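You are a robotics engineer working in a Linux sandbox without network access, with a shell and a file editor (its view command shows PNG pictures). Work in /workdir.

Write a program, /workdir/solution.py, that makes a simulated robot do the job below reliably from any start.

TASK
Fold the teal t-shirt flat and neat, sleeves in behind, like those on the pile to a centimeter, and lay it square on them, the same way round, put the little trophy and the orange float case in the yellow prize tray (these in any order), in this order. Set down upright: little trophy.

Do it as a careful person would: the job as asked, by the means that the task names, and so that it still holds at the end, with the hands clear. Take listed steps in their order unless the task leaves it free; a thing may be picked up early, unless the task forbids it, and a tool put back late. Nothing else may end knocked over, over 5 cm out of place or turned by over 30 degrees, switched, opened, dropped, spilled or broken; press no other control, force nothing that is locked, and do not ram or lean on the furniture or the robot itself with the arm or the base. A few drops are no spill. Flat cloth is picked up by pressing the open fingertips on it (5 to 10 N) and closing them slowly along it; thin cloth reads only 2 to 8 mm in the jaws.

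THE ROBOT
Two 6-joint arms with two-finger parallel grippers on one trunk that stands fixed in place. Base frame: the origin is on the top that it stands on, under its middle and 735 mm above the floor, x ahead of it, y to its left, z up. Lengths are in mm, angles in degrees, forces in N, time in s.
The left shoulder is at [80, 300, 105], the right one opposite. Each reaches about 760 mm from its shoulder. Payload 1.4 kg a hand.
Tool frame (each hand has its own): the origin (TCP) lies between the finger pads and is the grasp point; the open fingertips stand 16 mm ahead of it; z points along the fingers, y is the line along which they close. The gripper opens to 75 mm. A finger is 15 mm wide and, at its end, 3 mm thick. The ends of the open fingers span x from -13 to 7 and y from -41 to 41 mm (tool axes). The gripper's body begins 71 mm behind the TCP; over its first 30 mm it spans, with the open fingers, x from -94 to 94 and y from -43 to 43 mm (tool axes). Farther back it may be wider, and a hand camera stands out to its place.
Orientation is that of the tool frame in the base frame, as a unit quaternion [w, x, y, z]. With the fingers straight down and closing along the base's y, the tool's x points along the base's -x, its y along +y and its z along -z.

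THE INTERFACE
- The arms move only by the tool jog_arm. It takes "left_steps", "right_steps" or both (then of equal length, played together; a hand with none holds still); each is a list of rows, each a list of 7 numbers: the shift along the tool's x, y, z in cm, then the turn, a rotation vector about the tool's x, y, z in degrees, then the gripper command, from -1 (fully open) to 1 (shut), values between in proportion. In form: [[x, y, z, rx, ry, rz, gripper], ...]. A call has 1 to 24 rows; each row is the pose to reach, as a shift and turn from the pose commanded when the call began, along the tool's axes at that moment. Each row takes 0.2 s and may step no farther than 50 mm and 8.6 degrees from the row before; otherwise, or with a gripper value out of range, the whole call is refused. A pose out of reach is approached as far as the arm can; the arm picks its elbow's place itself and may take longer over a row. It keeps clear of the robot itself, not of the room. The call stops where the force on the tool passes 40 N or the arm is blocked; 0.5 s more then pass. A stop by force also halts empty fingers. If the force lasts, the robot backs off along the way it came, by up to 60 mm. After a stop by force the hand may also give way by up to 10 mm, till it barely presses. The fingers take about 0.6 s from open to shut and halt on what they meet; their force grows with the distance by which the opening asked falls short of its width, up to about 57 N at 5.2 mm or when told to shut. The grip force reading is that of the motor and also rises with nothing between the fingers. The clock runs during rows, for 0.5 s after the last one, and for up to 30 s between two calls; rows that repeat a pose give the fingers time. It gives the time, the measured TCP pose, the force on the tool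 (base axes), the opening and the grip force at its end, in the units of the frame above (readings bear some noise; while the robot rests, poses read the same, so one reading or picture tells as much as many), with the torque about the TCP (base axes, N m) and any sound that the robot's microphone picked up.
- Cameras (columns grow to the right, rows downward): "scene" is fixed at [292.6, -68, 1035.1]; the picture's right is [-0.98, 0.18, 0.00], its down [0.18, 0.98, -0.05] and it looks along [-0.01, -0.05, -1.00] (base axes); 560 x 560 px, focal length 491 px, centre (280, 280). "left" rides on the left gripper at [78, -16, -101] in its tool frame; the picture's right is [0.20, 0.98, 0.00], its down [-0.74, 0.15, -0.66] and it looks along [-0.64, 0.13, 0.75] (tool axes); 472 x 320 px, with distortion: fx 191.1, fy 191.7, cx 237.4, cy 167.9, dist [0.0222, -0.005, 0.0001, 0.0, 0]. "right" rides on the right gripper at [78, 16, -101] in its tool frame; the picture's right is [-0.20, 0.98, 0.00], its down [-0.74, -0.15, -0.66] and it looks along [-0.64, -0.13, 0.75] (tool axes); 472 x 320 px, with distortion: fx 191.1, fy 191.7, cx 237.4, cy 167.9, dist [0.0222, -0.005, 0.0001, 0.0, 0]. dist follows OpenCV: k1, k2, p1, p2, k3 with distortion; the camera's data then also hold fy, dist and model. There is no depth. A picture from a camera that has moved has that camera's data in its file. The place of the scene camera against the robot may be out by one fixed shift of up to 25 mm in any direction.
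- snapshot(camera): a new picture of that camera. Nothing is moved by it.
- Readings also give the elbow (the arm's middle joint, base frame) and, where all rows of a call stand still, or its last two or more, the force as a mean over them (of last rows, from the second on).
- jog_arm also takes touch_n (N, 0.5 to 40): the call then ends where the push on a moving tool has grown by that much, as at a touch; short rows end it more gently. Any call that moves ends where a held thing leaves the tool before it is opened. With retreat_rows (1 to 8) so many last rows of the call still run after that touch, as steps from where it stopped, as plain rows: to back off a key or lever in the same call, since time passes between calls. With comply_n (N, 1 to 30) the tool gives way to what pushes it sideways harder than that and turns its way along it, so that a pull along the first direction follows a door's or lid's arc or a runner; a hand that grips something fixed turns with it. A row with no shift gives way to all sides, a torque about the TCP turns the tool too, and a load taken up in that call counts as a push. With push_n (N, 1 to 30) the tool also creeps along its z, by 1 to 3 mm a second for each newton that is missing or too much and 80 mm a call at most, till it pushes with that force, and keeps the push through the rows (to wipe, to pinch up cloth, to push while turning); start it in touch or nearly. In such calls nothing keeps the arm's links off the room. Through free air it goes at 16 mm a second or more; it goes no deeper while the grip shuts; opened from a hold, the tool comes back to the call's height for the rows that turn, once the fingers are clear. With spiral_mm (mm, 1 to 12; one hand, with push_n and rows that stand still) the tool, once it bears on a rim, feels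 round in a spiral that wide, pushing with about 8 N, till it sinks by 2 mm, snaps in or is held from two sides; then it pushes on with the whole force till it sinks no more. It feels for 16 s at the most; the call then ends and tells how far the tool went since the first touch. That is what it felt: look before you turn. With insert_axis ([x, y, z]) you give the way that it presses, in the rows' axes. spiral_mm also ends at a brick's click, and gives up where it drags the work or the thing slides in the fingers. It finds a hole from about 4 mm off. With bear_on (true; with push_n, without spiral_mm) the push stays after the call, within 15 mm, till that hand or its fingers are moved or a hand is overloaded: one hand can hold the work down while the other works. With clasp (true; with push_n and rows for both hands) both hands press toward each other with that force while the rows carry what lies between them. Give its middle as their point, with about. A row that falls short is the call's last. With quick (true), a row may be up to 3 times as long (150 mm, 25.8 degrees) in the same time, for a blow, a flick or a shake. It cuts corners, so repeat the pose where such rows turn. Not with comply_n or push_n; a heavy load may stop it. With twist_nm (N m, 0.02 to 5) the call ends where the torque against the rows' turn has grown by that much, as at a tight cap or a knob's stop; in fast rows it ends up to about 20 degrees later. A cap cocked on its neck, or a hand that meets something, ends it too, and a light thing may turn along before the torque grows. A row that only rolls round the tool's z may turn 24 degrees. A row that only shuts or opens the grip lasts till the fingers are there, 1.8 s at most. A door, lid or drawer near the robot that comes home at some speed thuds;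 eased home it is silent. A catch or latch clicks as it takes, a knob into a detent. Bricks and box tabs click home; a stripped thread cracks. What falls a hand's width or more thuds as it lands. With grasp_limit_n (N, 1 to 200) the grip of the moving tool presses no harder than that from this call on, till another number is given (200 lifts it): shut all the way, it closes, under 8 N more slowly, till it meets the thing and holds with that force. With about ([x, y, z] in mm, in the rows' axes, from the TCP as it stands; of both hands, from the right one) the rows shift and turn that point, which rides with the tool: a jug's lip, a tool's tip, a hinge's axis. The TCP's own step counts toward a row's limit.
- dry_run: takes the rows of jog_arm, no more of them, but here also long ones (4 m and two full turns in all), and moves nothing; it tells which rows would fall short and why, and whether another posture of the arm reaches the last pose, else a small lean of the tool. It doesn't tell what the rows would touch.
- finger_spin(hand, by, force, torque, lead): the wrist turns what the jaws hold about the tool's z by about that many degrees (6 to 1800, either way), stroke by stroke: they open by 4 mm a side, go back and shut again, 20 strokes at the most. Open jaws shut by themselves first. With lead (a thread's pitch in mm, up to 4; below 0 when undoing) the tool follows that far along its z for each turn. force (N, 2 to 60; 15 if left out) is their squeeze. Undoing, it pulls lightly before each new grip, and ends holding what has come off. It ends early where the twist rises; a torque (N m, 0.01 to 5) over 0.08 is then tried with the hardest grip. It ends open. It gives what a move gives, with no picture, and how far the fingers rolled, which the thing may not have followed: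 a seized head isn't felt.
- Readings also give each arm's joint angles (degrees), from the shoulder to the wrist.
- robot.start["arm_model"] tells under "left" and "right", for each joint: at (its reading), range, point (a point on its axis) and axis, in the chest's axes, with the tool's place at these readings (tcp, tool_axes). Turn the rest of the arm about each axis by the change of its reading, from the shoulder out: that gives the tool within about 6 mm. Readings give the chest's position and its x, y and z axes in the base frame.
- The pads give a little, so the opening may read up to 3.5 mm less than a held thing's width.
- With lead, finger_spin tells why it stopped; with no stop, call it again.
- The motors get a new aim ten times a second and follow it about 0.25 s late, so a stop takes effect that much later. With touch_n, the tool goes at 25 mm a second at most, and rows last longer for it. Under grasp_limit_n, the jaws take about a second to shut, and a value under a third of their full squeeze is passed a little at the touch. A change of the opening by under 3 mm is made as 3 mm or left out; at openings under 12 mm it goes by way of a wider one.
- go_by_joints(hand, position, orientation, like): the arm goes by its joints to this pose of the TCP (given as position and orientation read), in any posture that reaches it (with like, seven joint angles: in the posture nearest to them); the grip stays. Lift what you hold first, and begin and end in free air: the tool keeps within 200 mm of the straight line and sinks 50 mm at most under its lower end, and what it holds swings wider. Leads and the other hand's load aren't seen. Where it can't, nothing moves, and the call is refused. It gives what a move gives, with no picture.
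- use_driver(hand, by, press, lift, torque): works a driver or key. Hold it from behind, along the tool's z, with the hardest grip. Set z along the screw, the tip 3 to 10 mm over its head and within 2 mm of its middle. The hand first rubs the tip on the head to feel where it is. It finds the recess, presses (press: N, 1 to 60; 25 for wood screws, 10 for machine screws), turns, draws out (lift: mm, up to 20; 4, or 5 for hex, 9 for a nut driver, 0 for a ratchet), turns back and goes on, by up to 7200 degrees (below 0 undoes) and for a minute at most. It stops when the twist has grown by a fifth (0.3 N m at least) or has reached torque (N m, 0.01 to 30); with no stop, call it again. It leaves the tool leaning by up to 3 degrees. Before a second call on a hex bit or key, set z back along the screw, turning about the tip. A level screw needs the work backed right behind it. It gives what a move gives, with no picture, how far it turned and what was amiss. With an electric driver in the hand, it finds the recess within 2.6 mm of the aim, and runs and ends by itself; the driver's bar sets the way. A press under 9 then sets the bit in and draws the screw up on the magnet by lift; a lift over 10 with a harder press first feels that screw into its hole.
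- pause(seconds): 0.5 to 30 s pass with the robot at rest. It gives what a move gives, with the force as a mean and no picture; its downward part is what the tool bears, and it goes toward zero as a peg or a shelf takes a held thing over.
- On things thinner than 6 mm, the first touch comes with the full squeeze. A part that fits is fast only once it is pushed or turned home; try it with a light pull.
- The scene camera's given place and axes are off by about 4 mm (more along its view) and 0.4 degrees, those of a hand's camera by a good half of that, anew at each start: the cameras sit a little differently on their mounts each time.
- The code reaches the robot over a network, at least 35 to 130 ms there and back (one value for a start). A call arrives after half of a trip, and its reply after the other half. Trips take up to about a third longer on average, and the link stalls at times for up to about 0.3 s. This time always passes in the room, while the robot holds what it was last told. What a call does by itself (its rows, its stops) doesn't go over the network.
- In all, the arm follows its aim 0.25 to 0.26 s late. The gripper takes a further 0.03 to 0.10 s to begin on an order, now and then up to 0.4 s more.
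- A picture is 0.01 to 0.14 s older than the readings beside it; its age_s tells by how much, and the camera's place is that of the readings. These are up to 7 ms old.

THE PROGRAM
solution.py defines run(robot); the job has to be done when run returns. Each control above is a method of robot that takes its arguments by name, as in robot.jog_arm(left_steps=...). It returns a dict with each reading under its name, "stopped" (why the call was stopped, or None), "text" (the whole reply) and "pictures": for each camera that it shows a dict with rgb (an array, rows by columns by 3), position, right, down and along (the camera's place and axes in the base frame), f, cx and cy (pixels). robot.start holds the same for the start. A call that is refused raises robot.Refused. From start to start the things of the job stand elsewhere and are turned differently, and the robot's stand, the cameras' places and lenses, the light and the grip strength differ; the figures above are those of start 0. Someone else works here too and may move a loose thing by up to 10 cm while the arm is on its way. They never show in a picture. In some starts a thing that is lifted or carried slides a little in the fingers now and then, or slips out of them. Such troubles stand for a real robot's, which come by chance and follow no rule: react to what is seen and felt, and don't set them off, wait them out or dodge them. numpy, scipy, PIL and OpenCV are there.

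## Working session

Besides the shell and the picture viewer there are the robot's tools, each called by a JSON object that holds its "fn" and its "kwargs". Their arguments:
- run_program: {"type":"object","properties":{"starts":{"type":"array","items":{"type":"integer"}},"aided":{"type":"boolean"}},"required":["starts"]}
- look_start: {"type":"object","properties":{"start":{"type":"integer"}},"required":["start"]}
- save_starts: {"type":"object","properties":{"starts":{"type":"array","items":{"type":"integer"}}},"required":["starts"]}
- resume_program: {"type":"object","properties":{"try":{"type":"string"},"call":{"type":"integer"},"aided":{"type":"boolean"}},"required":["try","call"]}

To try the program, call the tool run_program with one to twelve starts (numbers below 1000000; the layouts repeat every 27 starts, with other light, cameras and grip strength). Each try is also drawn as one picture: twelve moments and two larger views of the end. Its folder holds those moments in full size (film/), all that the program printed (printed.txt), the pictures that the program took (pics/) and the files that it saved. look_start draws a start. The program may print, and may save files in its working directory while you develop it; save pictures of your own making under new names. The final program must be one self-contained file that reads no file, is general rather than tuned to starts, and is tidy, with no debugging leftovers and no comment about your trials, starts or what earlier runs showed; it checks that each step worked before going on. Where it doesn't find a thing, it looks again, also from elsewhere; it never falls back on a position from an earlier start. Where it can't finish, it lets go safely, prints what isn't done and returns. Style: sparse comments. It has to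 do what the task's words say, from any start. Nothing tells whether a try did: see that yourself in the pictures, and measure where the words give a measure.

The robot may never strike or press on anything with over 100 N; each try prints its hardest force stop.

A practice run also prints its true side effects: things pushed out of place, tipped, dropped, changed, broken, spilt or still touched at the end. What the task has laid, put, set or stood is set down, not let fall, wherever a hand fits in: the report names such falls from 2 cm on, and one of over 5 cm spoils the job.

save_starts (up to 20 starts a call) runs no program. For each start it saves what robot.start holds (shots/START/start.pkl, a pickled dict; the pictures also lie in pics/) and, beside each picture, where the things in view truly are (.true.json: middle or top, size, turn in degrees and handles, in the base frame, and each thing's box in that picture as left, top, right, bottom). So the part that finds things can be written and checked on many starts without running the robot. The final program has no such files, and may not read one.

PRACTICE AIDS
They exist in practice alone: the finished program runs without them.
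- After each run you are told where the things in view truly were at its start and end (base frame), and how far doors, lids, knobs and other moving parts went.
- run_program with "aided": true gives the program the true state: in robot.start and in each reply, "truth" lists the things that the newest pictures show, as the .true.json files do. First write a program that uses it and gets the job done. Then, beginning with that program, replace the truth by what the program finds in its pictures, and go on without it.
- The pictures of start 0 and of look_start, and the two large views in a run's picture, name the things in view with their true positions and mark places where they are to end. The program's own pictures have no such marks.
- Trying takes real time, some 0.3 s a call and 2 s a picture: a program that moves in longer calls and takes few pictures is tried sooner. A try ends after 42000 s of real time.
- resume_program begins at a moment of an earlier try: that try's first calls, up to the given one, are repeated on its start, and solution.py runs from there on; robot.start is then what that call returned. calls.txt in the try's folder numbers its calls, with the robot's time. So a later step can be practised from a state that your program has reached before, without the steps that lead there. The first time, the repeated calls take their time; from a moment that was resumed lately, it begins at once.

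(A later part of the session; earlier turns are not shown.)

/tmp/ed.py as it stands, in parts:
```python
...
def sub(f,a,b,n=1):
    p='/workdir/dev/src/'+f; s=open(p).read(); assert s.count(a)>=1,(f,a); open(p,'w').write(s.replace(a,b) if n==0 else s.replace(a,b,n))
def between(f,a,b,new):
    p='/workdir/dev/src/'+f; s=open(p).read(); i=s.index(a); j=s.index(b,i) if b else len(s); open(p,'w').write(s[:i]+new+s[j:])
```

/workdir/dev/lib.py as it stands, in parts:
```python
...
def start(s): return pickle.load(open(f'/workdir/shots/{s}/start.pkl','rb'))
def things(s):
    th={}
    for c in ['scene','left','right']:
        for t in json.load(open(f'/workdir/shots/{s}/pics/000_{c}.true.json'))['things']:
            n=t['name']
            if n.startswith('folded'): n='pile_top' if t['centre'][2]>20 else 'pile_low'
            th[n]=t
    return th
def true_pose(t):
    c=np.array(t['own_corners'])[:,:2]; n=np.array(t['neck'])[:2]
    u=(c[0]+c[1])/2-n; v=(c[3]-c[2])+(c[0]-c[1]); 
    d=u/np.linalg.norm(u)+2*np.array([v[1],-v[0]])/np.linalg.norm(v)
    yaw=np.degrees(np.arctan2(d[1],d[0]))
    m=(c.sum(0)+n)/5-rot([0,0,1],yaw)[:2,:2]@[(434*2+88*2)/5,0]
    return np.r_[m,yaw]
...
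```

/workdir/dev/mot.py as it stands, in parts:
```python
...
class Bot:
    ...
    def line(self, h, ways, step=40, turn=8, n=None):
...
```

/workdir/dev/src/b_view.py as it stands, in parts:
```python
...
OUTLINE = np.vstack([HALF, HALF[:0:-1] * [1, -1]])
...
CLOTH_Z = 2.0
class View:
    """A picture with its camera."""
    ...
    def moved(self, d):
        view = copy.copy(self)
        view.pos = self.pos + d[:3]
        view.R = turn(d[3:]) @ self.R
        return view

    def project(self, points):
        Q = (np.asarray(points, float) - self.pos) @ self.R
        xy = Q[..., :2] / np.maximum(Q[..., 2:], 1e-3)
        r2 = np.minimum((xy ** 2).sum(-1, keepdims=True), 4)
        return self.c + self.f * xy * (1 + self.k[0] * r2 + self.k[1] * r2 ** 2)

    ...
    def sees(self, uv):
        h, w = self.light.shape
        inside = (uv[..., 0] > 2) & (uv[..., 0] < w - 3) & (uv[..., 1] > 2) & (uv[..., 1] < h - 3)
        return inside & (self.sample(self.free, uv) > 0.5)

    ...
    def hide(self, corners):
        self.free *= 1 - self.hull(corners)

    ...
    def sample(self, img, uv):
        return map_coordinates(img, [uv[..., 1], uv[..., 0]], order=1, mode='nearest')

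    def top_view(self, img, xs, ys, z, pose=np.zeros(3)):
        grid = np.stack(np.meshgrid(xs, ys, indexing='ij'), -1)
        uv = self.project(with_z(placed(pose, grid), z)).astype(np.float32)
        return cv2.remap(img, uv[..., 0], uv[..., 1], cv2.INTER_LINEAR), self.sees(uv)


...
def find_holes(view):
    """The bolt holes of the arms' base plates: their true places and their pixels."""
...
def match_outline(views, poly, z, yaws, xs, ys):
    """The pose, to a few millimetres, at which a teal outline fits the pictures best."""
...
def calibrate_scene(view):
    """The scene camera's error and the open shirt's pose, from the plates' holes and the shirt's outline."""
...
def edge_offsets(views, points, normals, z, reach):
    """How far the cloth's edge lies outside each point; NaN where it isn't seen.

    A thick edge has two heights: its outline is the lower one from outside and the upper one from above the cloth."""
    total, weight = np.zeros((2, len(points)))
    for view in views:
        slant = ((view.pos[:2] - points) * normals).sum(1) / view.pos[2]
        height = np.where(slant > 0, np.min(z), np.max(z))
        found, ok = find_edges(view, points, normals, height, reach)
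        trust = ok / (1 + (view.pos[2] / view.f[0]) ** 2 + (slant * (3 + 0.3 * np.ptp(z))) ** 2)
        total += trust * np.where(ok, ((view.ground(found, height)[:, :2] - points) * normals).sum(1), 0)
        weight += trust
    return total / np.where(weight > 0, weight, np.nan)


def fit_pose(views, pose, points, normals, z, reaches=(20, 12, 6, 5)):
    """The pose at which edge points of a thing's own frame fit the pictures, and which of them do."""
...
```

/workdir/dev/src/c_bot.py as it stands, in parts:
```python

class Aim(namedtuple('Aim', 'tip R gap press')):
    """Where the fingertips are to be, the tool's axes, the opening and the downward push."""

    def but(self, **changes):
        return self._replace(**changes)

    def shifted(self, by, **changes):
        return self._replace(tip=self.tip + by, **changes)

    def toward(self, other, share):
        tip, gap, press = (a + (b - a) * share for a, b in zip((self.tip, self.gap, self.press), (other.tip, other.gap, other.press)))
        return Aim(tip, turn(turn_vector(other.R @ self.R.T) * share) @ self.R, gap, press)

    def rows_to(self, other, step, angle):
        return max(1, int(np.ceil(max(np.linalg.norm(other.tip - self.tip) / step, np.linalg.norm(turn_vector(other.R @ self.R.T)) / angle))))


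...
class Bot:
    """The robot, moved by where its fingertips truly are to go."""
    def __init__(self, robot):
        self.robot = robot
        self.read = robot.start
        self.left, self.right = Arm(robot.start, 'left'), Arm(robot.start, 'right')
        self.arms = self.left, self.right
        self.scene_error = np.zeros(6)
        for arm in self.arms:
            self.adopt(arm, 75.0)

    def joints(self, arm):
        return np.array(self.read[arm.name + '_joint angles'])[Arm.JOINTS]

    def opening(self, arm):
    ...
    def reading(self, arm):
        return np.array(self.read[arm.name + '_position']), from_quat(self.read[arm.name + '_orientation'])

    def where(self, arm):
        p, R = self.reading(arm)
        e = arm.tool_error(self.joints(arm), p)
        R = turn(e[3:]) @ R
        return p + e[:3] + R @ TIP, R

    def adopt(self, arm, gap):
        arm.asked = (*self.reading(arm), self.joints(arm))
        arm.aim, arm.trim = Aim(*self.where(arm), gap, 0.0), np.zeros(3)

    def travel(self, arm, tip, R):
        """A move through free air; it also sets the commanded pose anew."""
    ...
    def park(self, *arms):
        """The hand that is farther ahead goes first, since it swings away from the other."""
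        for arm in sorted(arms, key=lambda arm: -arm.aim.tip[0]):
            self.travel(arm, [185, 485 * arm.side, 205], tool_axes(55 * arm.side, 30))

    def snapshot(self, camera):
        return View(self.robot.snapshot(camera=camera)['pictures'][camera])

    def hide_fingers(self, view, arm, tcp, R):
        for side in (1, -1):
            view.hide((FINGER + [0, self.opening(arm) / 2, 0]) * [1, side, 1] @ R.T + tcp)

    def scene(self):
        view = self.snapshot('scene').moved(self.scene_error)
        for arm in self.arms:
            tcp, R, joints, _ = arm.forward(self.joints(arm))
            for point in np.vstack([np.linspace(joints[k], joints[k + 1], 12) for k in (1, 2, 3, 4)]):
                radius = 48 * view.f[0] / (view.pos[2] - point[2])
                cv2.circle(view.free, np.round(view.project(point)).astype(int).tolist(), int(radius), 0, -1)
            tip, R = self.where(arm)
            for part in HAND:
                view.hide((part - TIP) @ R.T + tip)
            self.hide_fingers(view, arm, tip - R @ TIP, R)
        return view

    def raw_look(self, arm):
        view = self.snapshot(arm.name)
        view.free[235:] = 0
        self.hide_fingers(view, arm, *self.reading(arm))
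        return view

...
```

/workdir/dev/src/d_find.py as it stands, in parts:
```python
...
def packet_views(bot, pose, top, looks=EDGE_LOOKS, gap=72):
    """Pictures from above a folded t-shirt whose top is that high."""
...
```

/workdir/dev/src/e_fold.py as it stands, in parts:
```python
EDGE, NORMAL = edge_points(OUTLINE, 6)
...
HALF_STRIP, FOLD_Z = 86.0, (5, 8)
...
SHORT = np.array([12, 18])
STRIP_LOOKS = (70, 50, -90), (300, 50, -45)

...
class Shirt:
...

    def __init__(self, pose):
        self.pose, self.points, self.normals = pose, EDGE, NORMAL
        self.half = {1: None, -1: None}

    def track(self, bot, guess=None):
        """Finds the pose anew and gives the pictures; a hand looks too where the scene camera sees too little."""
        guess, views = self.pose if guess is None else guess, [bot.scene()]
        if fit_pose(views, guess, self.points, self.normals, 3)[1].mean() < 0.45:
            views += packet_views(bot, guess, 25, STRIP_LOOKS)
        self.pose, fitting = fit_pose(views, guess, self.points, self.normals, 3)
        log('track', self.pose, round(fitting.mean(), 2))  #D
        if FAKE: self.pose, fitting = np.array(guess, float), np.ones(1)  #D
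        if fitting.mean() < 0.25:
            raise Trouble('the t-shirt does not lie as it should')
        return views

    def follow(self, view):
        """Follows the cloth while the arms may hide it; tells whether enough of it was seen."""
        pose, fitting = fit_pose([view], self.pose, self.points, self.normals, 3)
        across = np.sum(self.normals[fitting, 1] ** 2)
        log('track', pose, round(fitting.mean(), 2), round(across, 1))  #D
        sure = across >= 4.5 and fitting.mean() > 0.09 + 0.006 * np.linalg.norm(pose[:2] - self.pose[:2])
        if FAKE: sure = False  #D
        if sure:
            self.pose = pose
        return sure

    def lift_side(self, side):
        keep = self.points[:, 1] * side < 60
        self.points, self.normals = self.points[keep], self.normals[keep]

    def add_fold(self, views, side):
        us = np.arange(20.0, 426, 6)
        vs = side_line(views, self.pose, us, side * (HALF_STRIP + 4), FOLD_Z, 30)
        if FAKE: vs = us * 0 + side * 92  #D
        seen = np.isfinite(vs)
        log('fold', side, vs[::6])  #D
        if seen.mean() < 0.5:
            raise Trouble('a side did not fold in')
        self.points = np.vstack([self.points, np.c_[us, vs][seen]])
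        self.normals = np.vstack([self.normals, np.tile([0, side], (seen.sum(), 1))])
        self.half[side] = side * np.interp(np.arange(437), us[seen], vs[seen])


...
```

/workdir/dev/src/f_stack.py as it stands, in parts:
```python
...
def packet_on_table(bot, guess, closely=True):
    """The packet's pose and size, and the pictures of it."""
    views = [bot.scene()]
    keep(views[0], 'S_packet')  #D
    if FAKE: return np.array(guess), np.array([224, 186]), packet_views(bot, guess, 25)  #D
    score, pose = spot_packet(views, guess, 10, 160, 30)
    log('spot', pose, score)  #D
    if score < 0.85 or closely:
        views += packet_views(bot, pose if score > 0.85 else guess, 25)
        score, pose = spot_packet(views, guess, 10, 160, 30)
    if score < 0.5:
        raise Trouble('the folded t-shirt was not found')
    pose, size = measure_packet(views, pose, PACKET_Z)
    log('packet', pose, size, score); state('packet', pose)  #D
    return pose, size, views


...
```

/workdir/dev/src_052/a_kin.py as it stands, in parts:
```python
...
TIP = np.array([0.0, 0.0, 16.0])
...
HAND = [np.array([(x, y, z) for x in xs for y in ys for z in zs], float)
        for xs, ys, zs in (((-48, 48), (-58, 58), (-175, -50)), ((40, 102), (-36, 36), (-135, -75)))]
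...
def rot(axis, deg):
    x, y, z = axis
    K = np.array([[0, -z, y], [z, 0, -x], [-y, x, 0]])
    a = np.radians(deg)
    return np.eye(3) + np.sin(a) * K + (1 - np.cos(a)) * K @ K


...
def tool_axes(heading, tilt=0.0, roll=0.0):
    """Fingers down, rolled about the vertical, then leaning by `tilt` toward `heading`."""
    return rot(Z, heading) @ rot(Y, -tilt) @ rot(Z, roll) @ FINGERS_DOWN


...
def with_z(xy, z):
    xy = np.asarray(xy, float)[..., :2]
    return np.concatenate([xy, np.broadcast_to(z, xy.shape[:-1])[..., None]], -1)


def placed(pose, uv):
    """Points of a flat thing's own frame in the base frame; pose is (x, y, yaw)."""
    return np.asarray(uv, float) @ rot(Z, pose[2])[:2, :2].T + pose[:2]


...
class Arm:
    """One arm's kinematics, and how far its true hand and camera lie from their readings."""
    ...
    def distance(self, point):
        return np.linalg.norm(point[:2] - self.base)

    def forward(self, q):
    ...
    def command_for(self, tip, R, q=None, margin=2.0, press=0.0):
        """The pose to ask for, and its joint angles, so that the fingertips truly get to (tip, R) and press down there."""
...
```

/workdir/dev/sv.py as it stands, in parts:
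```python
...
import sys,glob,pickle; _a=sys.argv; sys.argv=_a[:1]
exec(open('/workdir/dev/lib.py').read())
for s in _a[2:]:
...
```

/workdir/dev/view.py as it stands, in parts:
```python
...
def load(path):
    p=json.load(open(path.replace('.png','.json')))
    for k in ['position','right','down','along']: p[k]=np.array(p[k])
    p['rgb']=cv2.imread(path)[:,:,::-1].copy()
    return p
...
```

{"fn": "save_starts", "kwargs": {"starts": [280,281,282,283,284,285,286,287,288,289,290,291,292,293,294,295,296,297,298,299]}}

```text
shots/280: start.pkl, pics/000_scene.true.json, pics/000_right.true.json, pics/000_left.true.json
shots/281: start.pkl, pics/000_scene.true.json, pics/000_right.true.json, pics/000_left.true.json
shots/282: start.pkl, pics/000_scene.true.json, pics/000_right.true.json, pics/000_left.true.json
shots/283: start.pkl, pics/000_scene.true.json, pics/000_right.true.json, pics/000_left.true.json
shots/284: start.pkl, pics/000_scene.true.json, pics/000_right.true.json, pics/000_left.true.json
shots/285: start.pkl, pics/000_scene.true.json, pics/000_right.true.json, pics/000_left.true.json
shots/286: start.pkl, pics/000_scene.true.json, pics/000_right.true.json, pics/000_left.true.json
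shots/287: start.pkl, pics/000_scene.true.json, pics/000_right.true.json, pics/000_left.true.json
shots/288: start.pkl, pics/000_scene.true.json, pics/000_right.true.json, pics/000_left.true.json
shots/289: start.pkl, pics/000_scene.true.json, pics/000_right.true.json, pics/000_left.true.json
shots/290: start.pkl, pics/000_scene.true.json, pics/000_right.true.json, pics/000_left.true.json
shots/291: start.pkl, pics/000_scene.true.json, pics/000_right.true.json, pics/000_left.true.json
shots/292: start.pkl, pics/000_scene.true.json, pics/000_right.true.json, pics/000_left.true.json
shots/293: start.pkl, pics/000_scene.true.json, pics/000_right.true.json, pics/000_left.true.json
shots/294: start.pkl, pics/000_scene.true.json, pics/000_right.true.json, pics/000_left.true.json
shots/295: start.pkl, pics/000_scene.true.json, pics/000_right.true.json, pics/000_left.true.json
shots/296: start.pkl, pics/000_scene.true.json, pics/000_right.true.json, pics/000_left.true.json
shots/297: start.pkl, pics/000_scene.true.json, pics/000_right.true.json, pics/000_left.true.json
shots/298: start.pkl, pics/000_scene.true.json, pics/000_right.true.json, pics/000_left.true.json
shots/299: start.pkl, pics/000_scene.true.json, pics/000_right.true.json, pics/000_left.true.json
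```

{"fn": "save_starts", "kwargs": {"starts": [124,133,43,70,97,151,178,313,340,367,394,421,448,475,502,529,556,583,610,637]}}

```text
shots/124: start.pkl, pics/000_scene.true.json, pics/000_right.true.json, pics/000_left.true.json
shots/133: start.pkl, pics/000_scene.true.json, pics/000_right.true.json, pics/000_left.true.json
shots/43: start.pkl, pics/000_scene.true.json, pics/000_right.true.json, pics/000_left.true.json
shots/70: start.pkl, pics/000_scene.true.json, pics/000_right.true.json, pics/000_left.true.json
shots/97: start.pkl, pics/000_scene.true.json, pics/000_right.true.json, pics/000_left.true.json
shots/151: start.pkl, pics/000_scene.true.json, pics/000_right.true.json, pics/000_left.true.json
shots/178: start.pkl, pics/000_scene.true.json, pics/000_right.true.json, pics/000_left.true.json
shots/313: start.pkl, pics/000_scene.true.json, pics/000_right.true.json, pics/000_left.true.json
shots/340: start.pkl, pics/000_scene.true.json, pics/000_right.true.json, pics/000_left.true.json
shots/367: start.pkl, pics/000_scene.true.json, pics/000_right.true.json, pics/000_left.true.json
shots/394: start.pkl, pics/000_scene.true.json, pics/000_right.true.json, pics/000_left.true.json
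shots/421: start.pkl, pics/000_scene.true.json, pics/000_right.true.json, pics/000_left.true.json
shots/448: start.pkl, pics/000_scene.true.json, pics/000_right.true.json, pics/000_left.true.json
shots/475: start.pkl, pics/000_scene.true.json, pics/000_right.true.json, pics/000_left.true.json
shots/502: start.pkl, pics/000_scene.true.json, pics/000_right.true.json, pics/000_left.true.json
shots/529: start.pkl, pics/000_scene.true.json, pics/000_right.true.json, pics/000_left.true.json
shots/556: start.pkl, pics/000_scene.true.json, pics/000_right.true.json, pics/000_left.true.json
shots/583: start.pkl, pics/000_scene.true.json, pics/000_right.true.json, pics/000_left.true.json
shots/610: start.pkl, pics/000_scene.true.json, pics/000_right.true.json, pics/000_left.true.json
shots/637: start.pkl, pics/000_scene.true.json, pics/000_right.true.json, pics/000_left.true.json
```

```bash
cd /workdir; cat > dev/cams.py <<'E'
import json,glob
import numpy as np
np.set_printoptions(precision=2,suppress=True)
seen={}
for f in sorted(glob.glob('/workdir/runs/*/pics/000_scene.json'))+glob.glob('/workdir/shots/*/pics/000_scene.json'):
    s=int(f.split('/')[3].split('start')[-1]); d=json.load(open(f))
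    seen[s]=d
print(len(seen))
for s,d in sorted(seen.items(),key=lambda x:x[1]['along'][2])[-24:]: print(s,s%27,np.round(d['position']),np.array(d['along']),d['f'])
E
python3 dev/cams.py
```

```text
185
262 19 [  8.  40. 923.] [ 0.44 -0.11 -0.89] 581.4
237 21 [349. 256. 927.] [-0.11 -0.45 -0.89] 769.3
313 16 [575.  70. 966.] [-0.37 -0.28 -0.89] 686.0
281 11 [217. 258. 926.] [ 0.08 -0.46 -0.89] 769.3
65 11 [306. 265. 931.] [ 0.01 -0.47 -0.88] 769.3
24 24 [580.  84. 949.] [-0.36 -0.29 -0.88] 564.4
475 16 [602.  58. 958.] [-0.4  -0.25 -0.88] 696.4
10 10 [ 721.  213. 1250.] [-0.37 -0.3  -0.88] 769.3
133 25 [252. 429. 864.] [ 0.01 -0.53 -0.85] 580.8
267 24 [761. 132. 842.] [-0.55 -0.34 -0.76] 574.2
556 16 [226. 417. 863.] [ 0.05 -0.65 -0.76] 769.3
266 23 [267. 524. 771.] [ 0.01 -0.66 -0.76] 581.6
178 16 [486. 400. 851.] [-0.22 -0.62 -0.75] 769.3
124 16 [-167. -540.  726.] [ 0.51  0.46 -0.73] 672.5
212 23 [-154. -554.  672.] [ 0.53  0.5  -0.69] 527.4
259 16 [-185. -575.  678.] [ 0.54  0.5  -0.68] 665.0
272 2 [ 748. -589.  652.] [-0.54  0.52 -0.66] 616.2
367 16 [-261. -488.  678.] [ 0.64  0.4  -0.66] 659.3
294 24 [-166. -598.  631.] [ 0.58  0.53 -0.62] 562.3
240 24 [1225. -341.  857.] [-0.78  0.14 -0.61] 769.3
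637 16 [-243. -597.  589.] [ 0.62  0.53 -0.57] 680.8
253 10 [676. 515. 661.] [-0.42 -0.72 -0.55] 660.0
205 16 [-553. -710.  750.] [ 0.7   0.48 -0.53] 769.3
286 16 [1248. -538.  747.] [-0.77  0.36 -0.52] 747.8
```

```bash
cd /workdir; python3 - <<'E'
import cv2,numpy as np
L=[267,556,266,178,212,259,272,367,294,240,637,253,205,286,133]
ims=[]
for s in L:
    a=cv2.resize(cv2.imread(f'shots/{s}/pics/000_scene.png'),(360,360),interpolation=cv2.INTER_AREA); cv2.putText(a,str(s),(5,25),0,0.8,(0,255,255),2); ims.append(a)
cv2.imwrite('dev/o.png',np.vstack([np.hstack(ims[i:i+5]) for i in (0,5,10)]))
E
```

```text
(no output)
```

View /workdir/dev/o.png

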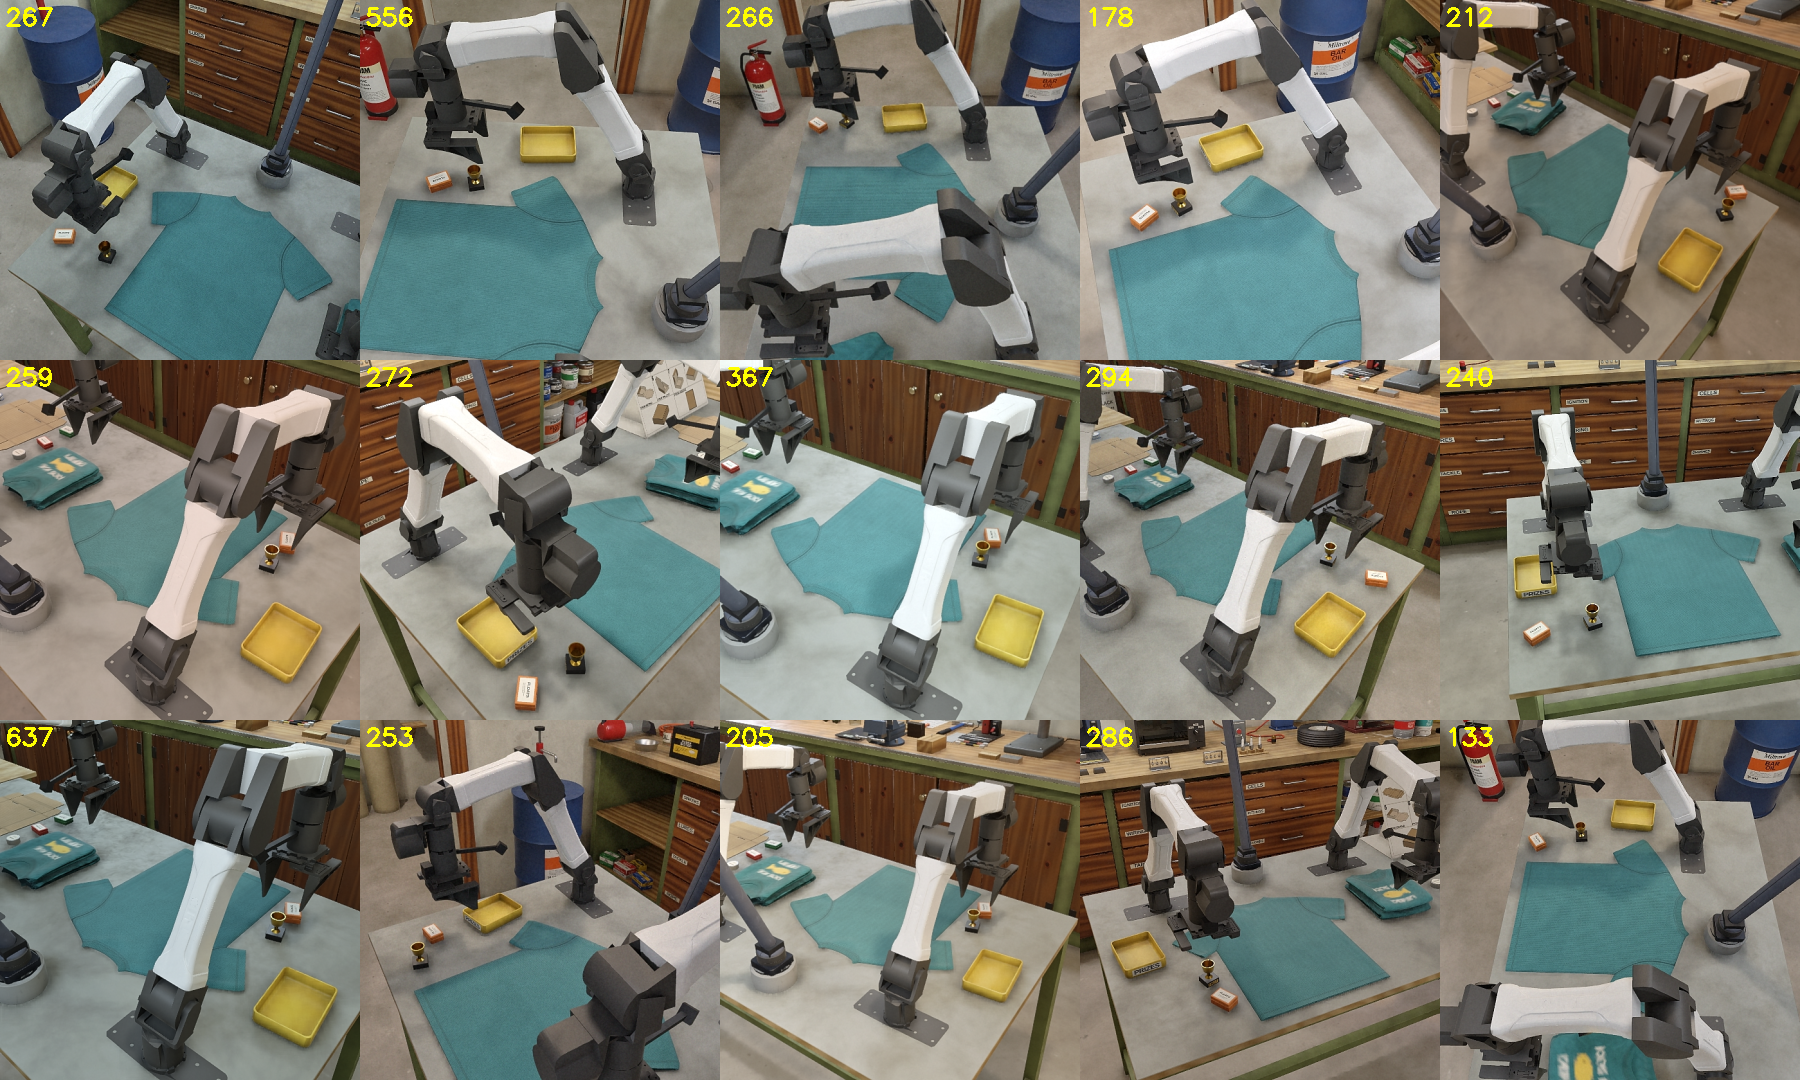

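```bash
cd /workdir; cat dev/lib.py | head -40; cat > dev/pk2.py <<'E'
import sys,glob,pickle
import numpy as np
exec(open('/workdir/dev/src/a_kin.py').read()+open('/workdir/dev/src/b_view.py').read())
np.set_printoptions(precision=2,suppress=True,linewidth=200)
def hidden(view,arm,q,grid):
    _,_,j,_=arm.forward(q); tcp=arm.forward(q)[0]
    pts=np.vstack([np.linspace(a,b,12) for a,b in zip(j,[*j[1:],tcp])])
    d=grid-view.pos; d/=np.linalg.norm(d,axis=1)[:,None]
    off=np.linalg.norm(np.cross(d[:,None],(pts-view.pos)[None]),axis=-1).min(1)
    return (off<55).mean()
grid=with_z(np.mgrid[60:600:20,-280:281:20].reshape(2,-1).T,0)
C=[(h,r) for h in (55,75,95,115,135) for r in (225,330,420)]
print(C)
res=[]
for d in sorted(glob.glob('/workdir/shots/*/start.pkl')):
    s=int(d.split('/')[-2]); st=pickle.load(open(d,'rb')); v=View(st['pictures']['scene'])
    for n in('left','right'):
        arm=Arm(st,n); row=[]
        for h,r in C:
            tip=with_z(arm.base+r*rot(Z,h*arm.side)[:2,0],205); a=arm.command_for(tip,tool_axes(h*arm.side,30))
            row.append(hidden(v,arm,a[2],grid) if a else 9)
            if row[0]<0.03: break
        res.append((row[0],s,n,np.round(v.pos),np.array(row)))
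for r in sorted(res,key=lambda r:-r[0])[:16]: print(r[1:4],(r[4]*100).astype(int))
print(arm.range)
E
python3 dev/pk2.py
```

```text
import pickle, json, glob, os, sys, time
for _f in sorted(glob.glob('/workdir/dev/src/*.py')): exec(open(_f).read())
np.set_printoptions(precision=1,suppress=True,linewidth=200)
def start(s): return pickle.load(open(f'/workdir/shots/{s}/start.pkl','rb'))
def things(s):
    th={}
    for c in ['scene','left','right']:
        for t in json.load(open(f'/workdir/shots/{s}/pics/000_{c}.true.json'))['things']:
            n=t['name']
            if n.startswith('folded'): n='pile_top' if t['centre'][2]>20 else 'pile_low'
            th[n]=t
    return th
def true_pose(t):
    c=np.array(t['own_corners'])[:,:2]; n=np.array(t['neck'])[:2]
    u=(c[0]+c[1])/2-n; v=(c[3]-c[2])+(c[0]-c[1]); 
    d=u/np.linalg.norm(u)+2*np.array([v[1],-v[0]])/np.linalg.norm(v)
    yaw=np.degrees(np.arctan2(d[1],d[0]))
    m=(c.sum(0)+n)/5-rot([0,0,1],yaw)[:2,:2]@[(434*2+88*2)/5,0]
    return np.r_[m,yaw]
def loadpic(path):
    p=json.load(open(path.replace('.png','.json')))
    p['rgb']=cv2.imread(path)[:,:,::-1].copy()
    return p
[(55, 225), (55, 330), (55, 420), (75, 225), (75, 330), (75, 420), (95, 225), (95, 330), (95, 420), (115, 225), (115, 330), (115, 420), (135, 225), (135, 330), (135, 420)]
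(212, 'right', array([-154., -554.,  672.])) [82 59 32 81 60 29 79 58 22 68 46 19 59 43 19]
(259, 'right', array([-185., -575.,  678.])) [79 58 34 78 61 31 78 61 27 72 53 23 61 47 22]
(294, 'right', array([-166., -598.,  631.])) [74 62 41 77 70 43 81 75 44 75 75 36 67 63 32]
(124, 'right', array([-167., -540.,  726.])) [68 48 25 68 46 19 64 40 14 50 33 13 44 31 13]
(367, 'right', array([-261., -488.,  678.])) [60 40 20 62 41 18 60 42 17 55 42 16 48 41 18]
(637, 'right', array([-243., -597.,  589.])) [56 46 34 54 49 37 59 56 43 70 64 52 71 83 64]
(205, 'right', array([-553., -710.,  750.])) [44 30 25 42 30 26 41 32 29 47 37 33 44 44 41]
(269, 'left', array([   6.,  314., 1265.])) [3 2 0 5 2 0 7 2 0 7 2 0 8 2 0]
(4, 'right', array([ 161., -417.,  971.])) [2]
(266, 'left', array([267., 524., 771.])) [1]
(251, 'right', array([ -12., -158., 1025.])) [1]
(34, 'right', array([ 100., -308., 1043.])) [1]
(219, 'right', array([ 252., -462., 1035.])) [1]
(222, 'right', array([ 295., -494., 1032.])) [1]
(35, 'right', array([  72., -210., 1054.])) [1]
(556, 'left', array([226., 417., 863.])) [1]
[[-148.  173.]
 [ -88.  118.]
 [   2.  175.]
 [ -88.   88.]
 [   2.  178.]
 [-118.  118.]]
```

```bash
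cd /workdir; sed -i 's/^C=.*/C=[(h,r) for h in (55,35,75,95,120) for r in (225,480,560,640)]/; s/,205); a=arm.command_for(tip,tool_axes(h\*arm.side,30))/,205 if r<300 else 130); a=arm.command_for(tip,tool_axes(h*arm.side,30 if r<300 else 60))/' dev/pk2.py; python3 dev/pk2.py | head -9; cat > /tmp/floor.py <<'E'
exec(open('/workdir/dev/lib.py').read())
ims=[]
for s,z in ((267,-735),(253,-735),(266,-735)):
    v=View(start(s)['pictures']['scene'])
    xs=np.arange(1200,-1200,-5.); ys=np.arange(400,-2000,-5.)
    im,ok=v.top_view(v.rgb,xs,ys,z); im=im[:,:,::-1].copy()
    for x in range(-1000,1201,500): cv2.line(im,(0,int((1200-x)/5)),(480,int((1200-x)/5)),(0,255,255),1); cv2.putText(im,str(x),(2,int((1200-x)/5)-2),0,.4,(0,255,255))
    for y in range(-1500,401,500): cv2.line(im,(int((400-y)/5),0),(int((400-y)/5),480),(0,255,255),1); cv2.putText(im,str(y),(int((400-y)/5)+2,470),0,.4,(0,255,255))
    ims.append(im)
cv2.imwrite('/workdir/dev/o.png',np.hstack(ims))
E
python3 /tmp/floor.py
```

```text
[(55, 225), (55, 480), (55, 560), (55, 640), (35, 225), (35, 480), (35, 560), (35, 640), (75, 225), (75, 480), (75, 560), (75, 640), (95, 225), (95, 480), (95, 560), (95, 640), (120, 225), (120, 480), (120, 560), (120, 640)]
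(212, 'right', array([-154., -554.,  672.])) [82 47 27 10 77 49 32 18 81 41 20  4 79 35 16  3 61 32 14  2]
(259, 'right', array([-185., -575.,  678.])) [79 50 29 12 77 49 33 20 78 45 24  6 78 39 19  4 67 34 16  3]
(294, 'right', array([-166., -598.,  631.])) [74 62 37 17 75 58 37 25 77 64 36 10 81 57 29  6 71 49 25  4]
(124, 'right', array([-167., -540.,  726.])) [68 34 19  6 64 40 27 13 68 29 13  3 64 26 10  2 47 24  9  2]
(367, 'right', array([-261., -488.,  678.])) [60 31 16  6 56 33 20 12 62 31 13  4 60 32 12  3 54 32 11  3]
(637, 'right', array([-243., -597.,  589.])) [56 46 33 20 60 42 31 25 54 53 34 16 59 58 38 13 69 58 44 11]
(205, 'right', array([-553., -710.,  750.])) [44 30 25 19 46 28 25 22 42 33 26 17 41 37 28 15 50 40 32 15]
(269, 'left', array([   6.,  314., 1265.])) [3 1 0 0 3 1 1 1 5 0 0 0 7 0 0 0 7 0 0 0]
```

View /workdir/dev/o.png

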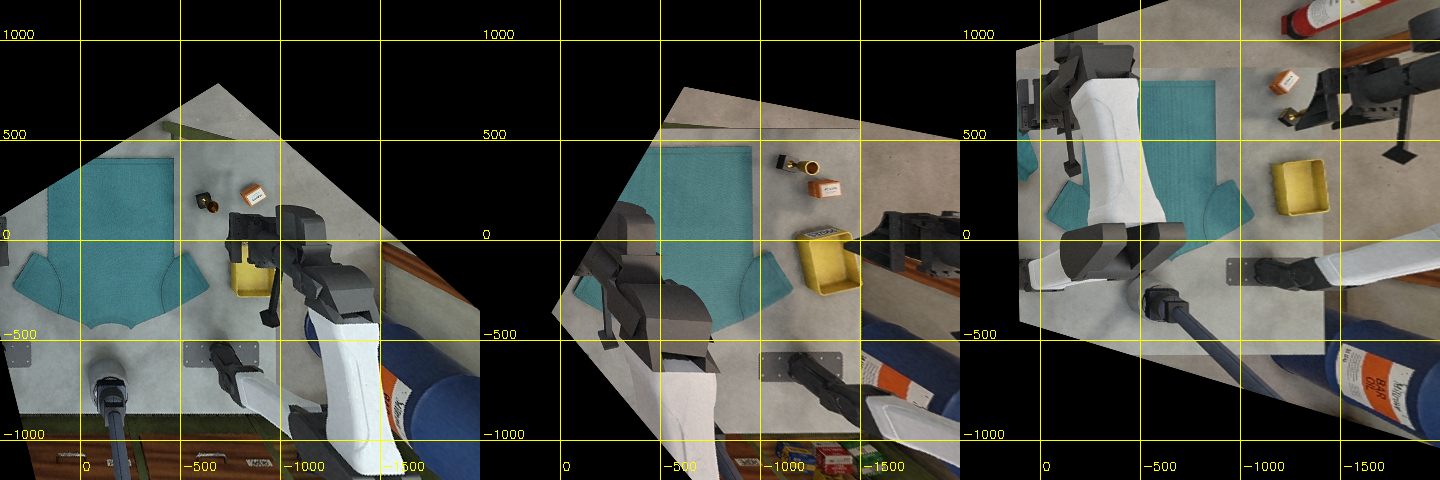

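```bash
cd /workdir; cp -r dev/src dev/src_056; python3 - <<'E'
exec(open('/tmp/ed.py').read())
sub('c_bot.py','''        self.scene_error = np.zeros(6)
        for arm in self.arms:
            self.adopt(arm, 75.0)
''','''        self.scene_error = np.zeros(6)
        camera = View(robot.start['pictures']['scene'])
        self.oblique = camera.R[2, 2] > -0.82
        self.sightline = TABLE_MIDDLE + (camera.pos - TABLE_MIDDLE) * 300 / camera.pos[2]
        for arm in self.arms:
            self.adopt(arm, 75.0)
''')
sub('c_bot.py','''class Aim(namedtuple''','''TABLE_MIDDLE = np.array([300.0, 0, 0])
PARKED, STRETCHED = np.array([185.0, 485, 205]), np.array([345.0, 870, 135])


class Aim(namedtuple''')
sub('c_bot.py','self.travel(arm, [185, 485 * arm.side, 205], tool_axes(55 * arm.side, 30))','self.travel(arm, PARKED * [1, arm.side, 1], tool_axes(55 * arm.side, 30))')
between('c_bot.py','    def scene(self):','    def raw_look','''    def hide_arm(self, view, arm):
        joints = arm.forward(self.joints(arm))[2]
        for point in np.vstack([np.linspace(a, b, 12) for a, b in zip([with_z(arm.base, 30), *joints[1:]], joints[1:])]):
            radius = 48 * view.f[0] / max(100, (point - view.pos) @ view.R[:, 2])
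            cv2.circle(view.free, np.round(view.project(point)).astype(int).tolist(), int(radius), 0, -1)
        tip, R = self.where(arm)
        for part in HAND:
            view.hide((part - TIP) @ R.T + tip)
        self.hide_fingers(view, arm, tip - R @ TIP, R)

    def scene(self):
        """The scene camera's picture; a parked arm that stands in its way stretches aside for it."""
        aside = [arm for arm in self.arms if arm.distance(self.sightline) < 180 and np.allclose(arm.aim.tip, PARKED * [1, arm.side, 1])]
        for arm in aside:
            self.travel(arm, STRETCHED * [1, arm.side, 1], tool_axes(63 * arm.side, 60))
        view = self.snapshot('scene').moved(self.scene_error)
        for arm in self.arms:
            self.hide_arm(view, arm)
        self.park(*aside)
        return view

''')
sub('b_view.py','''    total, weight = np.zeros((2, len(points)))
''','''    total, weight = np.zeros((2, len(points)))
    low, high = (z, z) if np.isscalar(z) else z
''')
sub('b_view.py','np.where(slant > 0, np.min(z), np.max(z))','np.where(slant > 0, low, high)')
sub('b_view.py','0.3 * np.ptp(z)','0.3 * (high - low)')
sub('e_fold.py','STRIP_LOOKS = (70, 50, -90), (300, 50, -45)','STRIP_LOOKS = (55, 0, 180), (160, 0, 0), (310, 0, 0)')
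between('e_fold.py','    def __init__(self, pose):\n        self.pose, self.points','        log(\'track\', self.pose','''    def __init__(self, pose):
        self.pose, self.points, self.normals, self.heights = pose, EDGE, NORMAL, np.full((len(EDGE), 2), 3.0)
        self.half = {1: None, -1: None}

    def fit(self, views, guess):
        return fit_pose(views, guess, self.points, self.normals, self.heights.T)

    def track(self, bot, guess=None):
        """Finds the pose anew and gives the pictures; a hand looks too where the scene camera sees it badly."""
        guess, views = self.pose if guess is None else guess, [bot.scene()]
        log('scene only', *(np.round(x, 2) for x in (self.fit(views, guess)[0], self.fit(views, guess)[1].mean())))  #D
        if bot.oblique or self.fit(views, guess)[1].mean() < 0.45:
            views += packet_views(bot, guess, 25, STRIP_LOOKS)
        self.pose, fitting = self.fit(views, guess)
''')
sub('e_fold.py','pose, fitting = fit_pose([view], self.pose, self.points, self.normals, 3)','pose, fitting = self.fit([view], self.pose)')
sub('e_fold.py','''        keep = self.points[:, 1] * side < 60
        self.points, self.normals = self.points[keep], self.normals[keep]
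''','''        still = self.points[:, 1] * side < 60
        self.points, self.normals, self.heights = self.points[still], self.normals[still], self.heights[still]
''')
sub('e_fold.py','''        self.normals = np.vstack([self.normals, np.tile([0, side], (seen.sum(), 1))])
''','''        self.normals = np.vstack([self.normals, np.tile([0, side], (seen.sum(), 1))])
        self.heights = np.vstack([self.heights, np.tile(FOLD_Z, (seen.sum(), 1))])
''')
sub('f_stack.py','if score < 0.85 or closely:','if score < 0.85 or closely or bot.oblique:')
E
cat > dev/cs.py <<'E'
exec(open('/workdir/dev/lib.py').read())
def log(*a): pass
class R: pass
for s in map(int,sys.argv[1:]):
    st=start(s); r=R(); r.start=st; bot=Bot(r); v=View(st['pictures']['scene'])
    for arm in bot.arms: bot.hide_arm(v,arm)
    t=true_pose(things(s)['teal t-shirt']); h,px=find_holes(v)
    sc,p=match_outline([v], OUTLINE, CLOTH_Z, range(-40, 41, 2), np.arange(0, 800, 4.0), np.arange(-520, 480, 4.0))
    try:
        e,pose=calibrate_scene(v); f=fit_pose([v.moved(e)],pose,EDGE,NORMAL,2)[1].mean()
        print(s,'holes',len(h),'score',round(sc,2),'err',pose-t,'hem',placed(pose,[436,0])-placed(t,[436,0]),'e',e,round(f,2),[a.name for a in bot.arms if a.distance(bot.sightline)<180],bot.oblique)
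    except Trouble as x: print(s,len(h),round(sc,2),x)
E
python3 dev/cs.py 267 556 266 178 212 259 272 367 294 240 637 253 205 286 133 124 200 201 202 203
```

```text
267 holes 8 score 1.08 err [ 0.9  0.1 -0.1] hem [ 0.9 -0.6] e [ 1.2  2.7 -6.8  0.2 -0.1 -0.2] 0.86 [] True
556 holes 4 score 1.02 err [ 0.7 -1.8  0. ] hem [ 0.7 -1.8] e [-5.  -2.6 -6.7  0.7 -0.1  0. ] 0.71 [] True
266 4 0.44 the open t-shirt was not found
178 holes 4 score 0.94 err [-0.2 -0.4  0.5] hem [-0.2  3.4] e [ 3.8 -5.3  0.6  0.5  0.2 -0.1] 0.66 [] True
212 holes 7 score 0.66 err [ 0.8  1.6 -0.4] hem [ 0.8 -1.5] e [-1.1  4.5 -8.8  0.1 -0.1 -0. ] 0.38 ['right'] True
259 4 0.21 the open t-shirt was not found
272 holes 4 score 0.7 err [ 0.1  1.2 -0.6] hem [-0.1 -3.3] e [-3.6  6.3  5.3 -0.8 -0.2  0.1] 0.57 [] True
367 holes 3 score 0.74 err [ 0.8 -0.3 -0.6] hem [ 0.8 -5.2] e [ -3.6  -3.5 -11.   -0.2  -0.2   0.1] 0.57 ['right'] True
294 holes 4 score 0.56 err [ 0.4  1.3 -0.3] hem [ 0.4 -1. ] e [-3.5 -0.5 -8.7  0.1  0.   0. ] 0.42 ['right'] True
240 holes 6 score 1.05 err [ 1.8 -0.3 -0. ] hem [ 1.8 -0.6] e [17.1  2.3 -7.8  0.2 -0.1 -0.1] 0.85 [] True
637 holes 3 score 0.6 err [ 1.   0.4 -0.5] hem [ 1.  -3.5] e [  3.    5.2 -11.2   0.4  -0.1   0.1] 0.53 ['right'] True
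253 holes 4 score 0.63 err [ 1.8 -1.3  0.1] hem [ 1.8 -0.5] e [ 5.5 -0.1  2.6  0.  -0.  -0. ] 0.49 [] True
205 6 0.02 the open t-shirt was not found
286 holes 5 score 0.64 err [ 0.8 -0.3 -0. ] hem [ 0.8 -0.4] e [-3.6  6.3 -4.9 -0.2 -0.   0.2] 0.56 [] True
133 holes 5 score 0.99 err [ 0.7 -1.  -0. ] hem [ 0.7 -1. ] e [ 4.1 -0.8 -2.9  0.1  0.1  0.2] 0.86 [] False
124 holes 4 score 0.59 err [ 0.5  1.3 -0.3] hem [ 0.5 -1. ] e [-0.6  8.5 -9.3  0.1 -0.5  0.1] 0.65 ['right'] True
200 holes 8 score 1.08 err [-0.1  1.4 -0. ] hem [-0.1  1. ] e [-13.3   4.9  -7.2  -0.5  -0.   -0.1] 0.87 [] False
201 holes 8 score 1.1 err [ 0.4 -0.6 -0.1] hem [ 0.4 -1.1] e [-12.8  -7.5  -4.3  -0.2  -0.7   0.1] 0.99 [] False
202 holes 8 score 1.09 err [ 0.2 -0.3 -0. ] hem [ 0.2 -0.4] e [-16.   -3.1  -5.8  -0.1  -0.5   0.4] 0.99 [] False
203 holes 8 score 1.12 err [ 0.3  0.1 -0.1] hem [ 0.2 -0.4] e [-3.4  2.7 -9.7 -0.2  0.1 -0.1] 0.99 [] False
```

```bash
cd /workdir; cat > dev/tl.py <<'E'
exec(open('/workdir/dev/lib.py').read())
class R: pass
rows=[];hand=[]
for d in sorted(glob.glob('/workdir/shots/*/start.pkl')):
    s=int(d.split('/')[-2]); st=start(s); r=R(); r.start=st; bot=Bot(r); v=View(st['pictures']['scene'])
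    for arm in bot.arms: bot.hide_arm(v,arm)
    t=true_pose(things(s)['teal t-shirt'])
    g=np.mgrid[40:400:10,-140:141:10].reshape(2,-1).T
    o=np.r_[[(u,vv) for u in range(230,430,10) for vv in (-190,190)],[(-35,vv) for vv in range(-140,141,10) if abs(vv)>60]]
    def stat(v):
        uv=v.project(with_z(placed(t,g),2)); uv=uv[v.sees(uv)]; ob=v.project(with_z(placed(t,o),0)); ob=ob[v.sees(ob)]
        if len(uv)<20 or len(ob)<3: return None
        return (np.percentile(v.sample(v.teal,uv),[10,50]).round(2),np.median(v.sample(v.teal,ob)).round(2),np.median(v.rgb[uv[:,1].astype(int),uv[:,0].astype(int)],0),np.median(v.rgb[ob[:,1].astype(int),ob[:,0].astype(int)],0))
    rows.append((s,*stat(v),round(v.R[2,2],2)))
    for a in bot.arms:
        w=View(st['pictures'][a.name]); w.free[235:]=0; bot.hide_fingers(w,a,*bot.reading(a)); x=stat(w)
        if x and x[0][1]>0.1: hand.append((s,*x,a.name))
np.set_printoptions(precision=2)
for r in sorted(rows,key=lambda r:r[1][1])[:14]: print(*r)
print(np.percentile([r[1][1] for r in rows],[10,50,90]),np.percentile([r[2] for r in rows],[0,10,50,90,100]))
for r in sorted(hand,key=lambda r:r[1][1])[:6]: print(*r)
print(len(hand),np.percentile([r[1][1] for r in hand],[10,50,90]),np.percentile([r[2] for r in hand],[0,10,50,90]))
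E
python3 dev/tl.py
```

```text
205 [0.23 0.24] -0.02 [113. 152. 147.] [183.5 180.  171.5] -0.53
259 [0.24 0.26] -0.07 [ 98. 135. 132.] [176.  163.5 152. ] -0.68
286 [0.24 0.27] -0.04 [ 85. 121. 120.] [146.5 140.  130. ] -0.52
13 [0.27 0.28] -0.16 [ 88. 128. 117.] [178.  156.5 132. ] -0.96
212 [0.27 0.28] -0.06 [ 74. 109. 104.] [145. 133. 121.] -0.69
294 [0.28 0.3 ] -0.0 [ 92. 137. 137.] [167.5 166.5 159. ] -0.62
230 [0.3  0.31] -0.07 [101. 151. 143.] [193. 182. 163.] -0.99
124 [0.31 0.32] -0.03 [ 79. 122. 118.] [155. 150. 137.] -0.73
253 [0.29 0.32] -0.03 [ 79. 123. 124.] [129. 125. 120.] -0.55
284 [0.32 0.32] -0.05 [ 95. 146. 144.] [192.5 181.5 168. ] -0.95
3 [0.31 0.32] -0.06 [ 87. 134. 131.] [177. 166. 152.] -0.97
610 [0.31 0.32] -0.07 [ 86. 133. 131.] [168.5 155.5 143. ] -0.92
178 [0.32 0.33] -0.01 [ 95. 152. 158.] [178.  177.5 169. ] -0.75
202 [0.32 0.33] -0.04 [ 93. 145. 143.] [183.  176.  163.5] -0.99
[0.33 0.36 0.39] [-0.16 -0.05 -0.02  0.02  0.13]
230 [0.21 0.22] -0.04 [151.5 196.  189. ] [225. 215. 198.] left
238 [0.22 0.24] -0.06 [ 91. 124. 119.] [153. 144. 130.] left
252 [0.19 0.24] -0.15 [ 92. 124. 116.] [168. 147. 127.] left
556 [0.21 0.24] -0.06 [106. 143. 138.] [172. 161. 144.] left
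178 [0.22 0.25] -0.02 [103.5 142.  145. ] [158. 154. 149.] left
19 [0.22 0.25] -0.1 [ 91. 125. 118.] [168. 154. 135.] right
216 [0.27 0.31 0.34] [-0.15 -0.04 -0.01  0.02]
```

```bash
cd /workdir; cat >> dev/tl.py <<'E'
print()
for r in sorted(rows,key=lambda r:-r[2])[:6]: print(*r)
for r in sorted(hand,key=lambda r:-r[2])[:4]: print(*r)
E
python3 dev/tl.py | tail -10; ls runs/056_start111/pics | grep png | tr '\n' ' '
```

```text
298 [0.4  0.41] 0.13 [ 82. 158. 174.] [163. 191. 197.] -0.99
637 [0.33 0.35] 0.07 [ 76. 124. 130.] [140.  150.5 144.5] -0.57
229 [0.4  0.41] 0.06 [ 68. 126. 130.] [146.  156.5 150. ] -0.95
267 [0.38 0.4 ] 0.06 [ 64. 119. 126.] [126. 136. 134.] -0.76
243 [0.38 0.39] 0.05 [ 71. 130. 139.] [151. 159. 158.] -0.99
297 [0.39 0.4 ] 0.05 [ 67. 125. 130.] [144. 152. 149.] -0.97
43 [0.28 0.3 ] 0.07 [111. 168. 174.] [171.  184.5 179.5] left
97 [0.33 0.36] 0.06 [ 92.5 153.5 159. ] [149.5 158.5 155.5] right
27 [0.31 0.34] 0.05 [ 96. 156. 163.] [170. 179. 176.] left
29 [0.29 0.32] 0.05 [ 94. 149. 158.] [169.5 179.  177.5] left
000_left.png 000_right.png 000_scene.png 003_scene.png 005_left.png 007_left.png 009_left.png 012_left.png 014_left.png 016_left.png 018_left.png 020_left.png 023_left.png 025_left.png 028_right.png 031_right.png 033_right.png 035_right.png 037_right.png 039_right.png 042_right.png 044_right.png 046_right.png 048_right.png 050_scene.png 052_left.png 055_left.png 057_left.png 059_left.png 061_left.png 064_scene.png 077_scene.png 092_scene.png 094_scene.png 096_scene.png 098_scene.png 100_scene.png 102_right.png 106_scene.png 118_scene.png 127_scene.png 129_scene.png 131_scene.png 133_scene.png 135_scene.png 137_scene.png 139_left.png 143_scene.png 155_left.png 156_right.png 166_scene.png 168_left.png 170_left.png 172_left.png 183_scene.png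 185_left.png 187_left.png 189_left.png 192_left.png 195_left.png 197_left.png 206_scene.png 208_left.png 210_left.png 212_left.png 225_left.png 229_left.png 231_left.png 234_left.png 238_scene.png 241_right.png 244_right.png 254_right.png 256_right.png 257_scene.png 266_scene.png 269_right.png 271_scene.png 274_right.png 277_right.png 287_right.png 289_right.png 290_scene.png 299_scene.png 302_right.png 304_scene.png 
```

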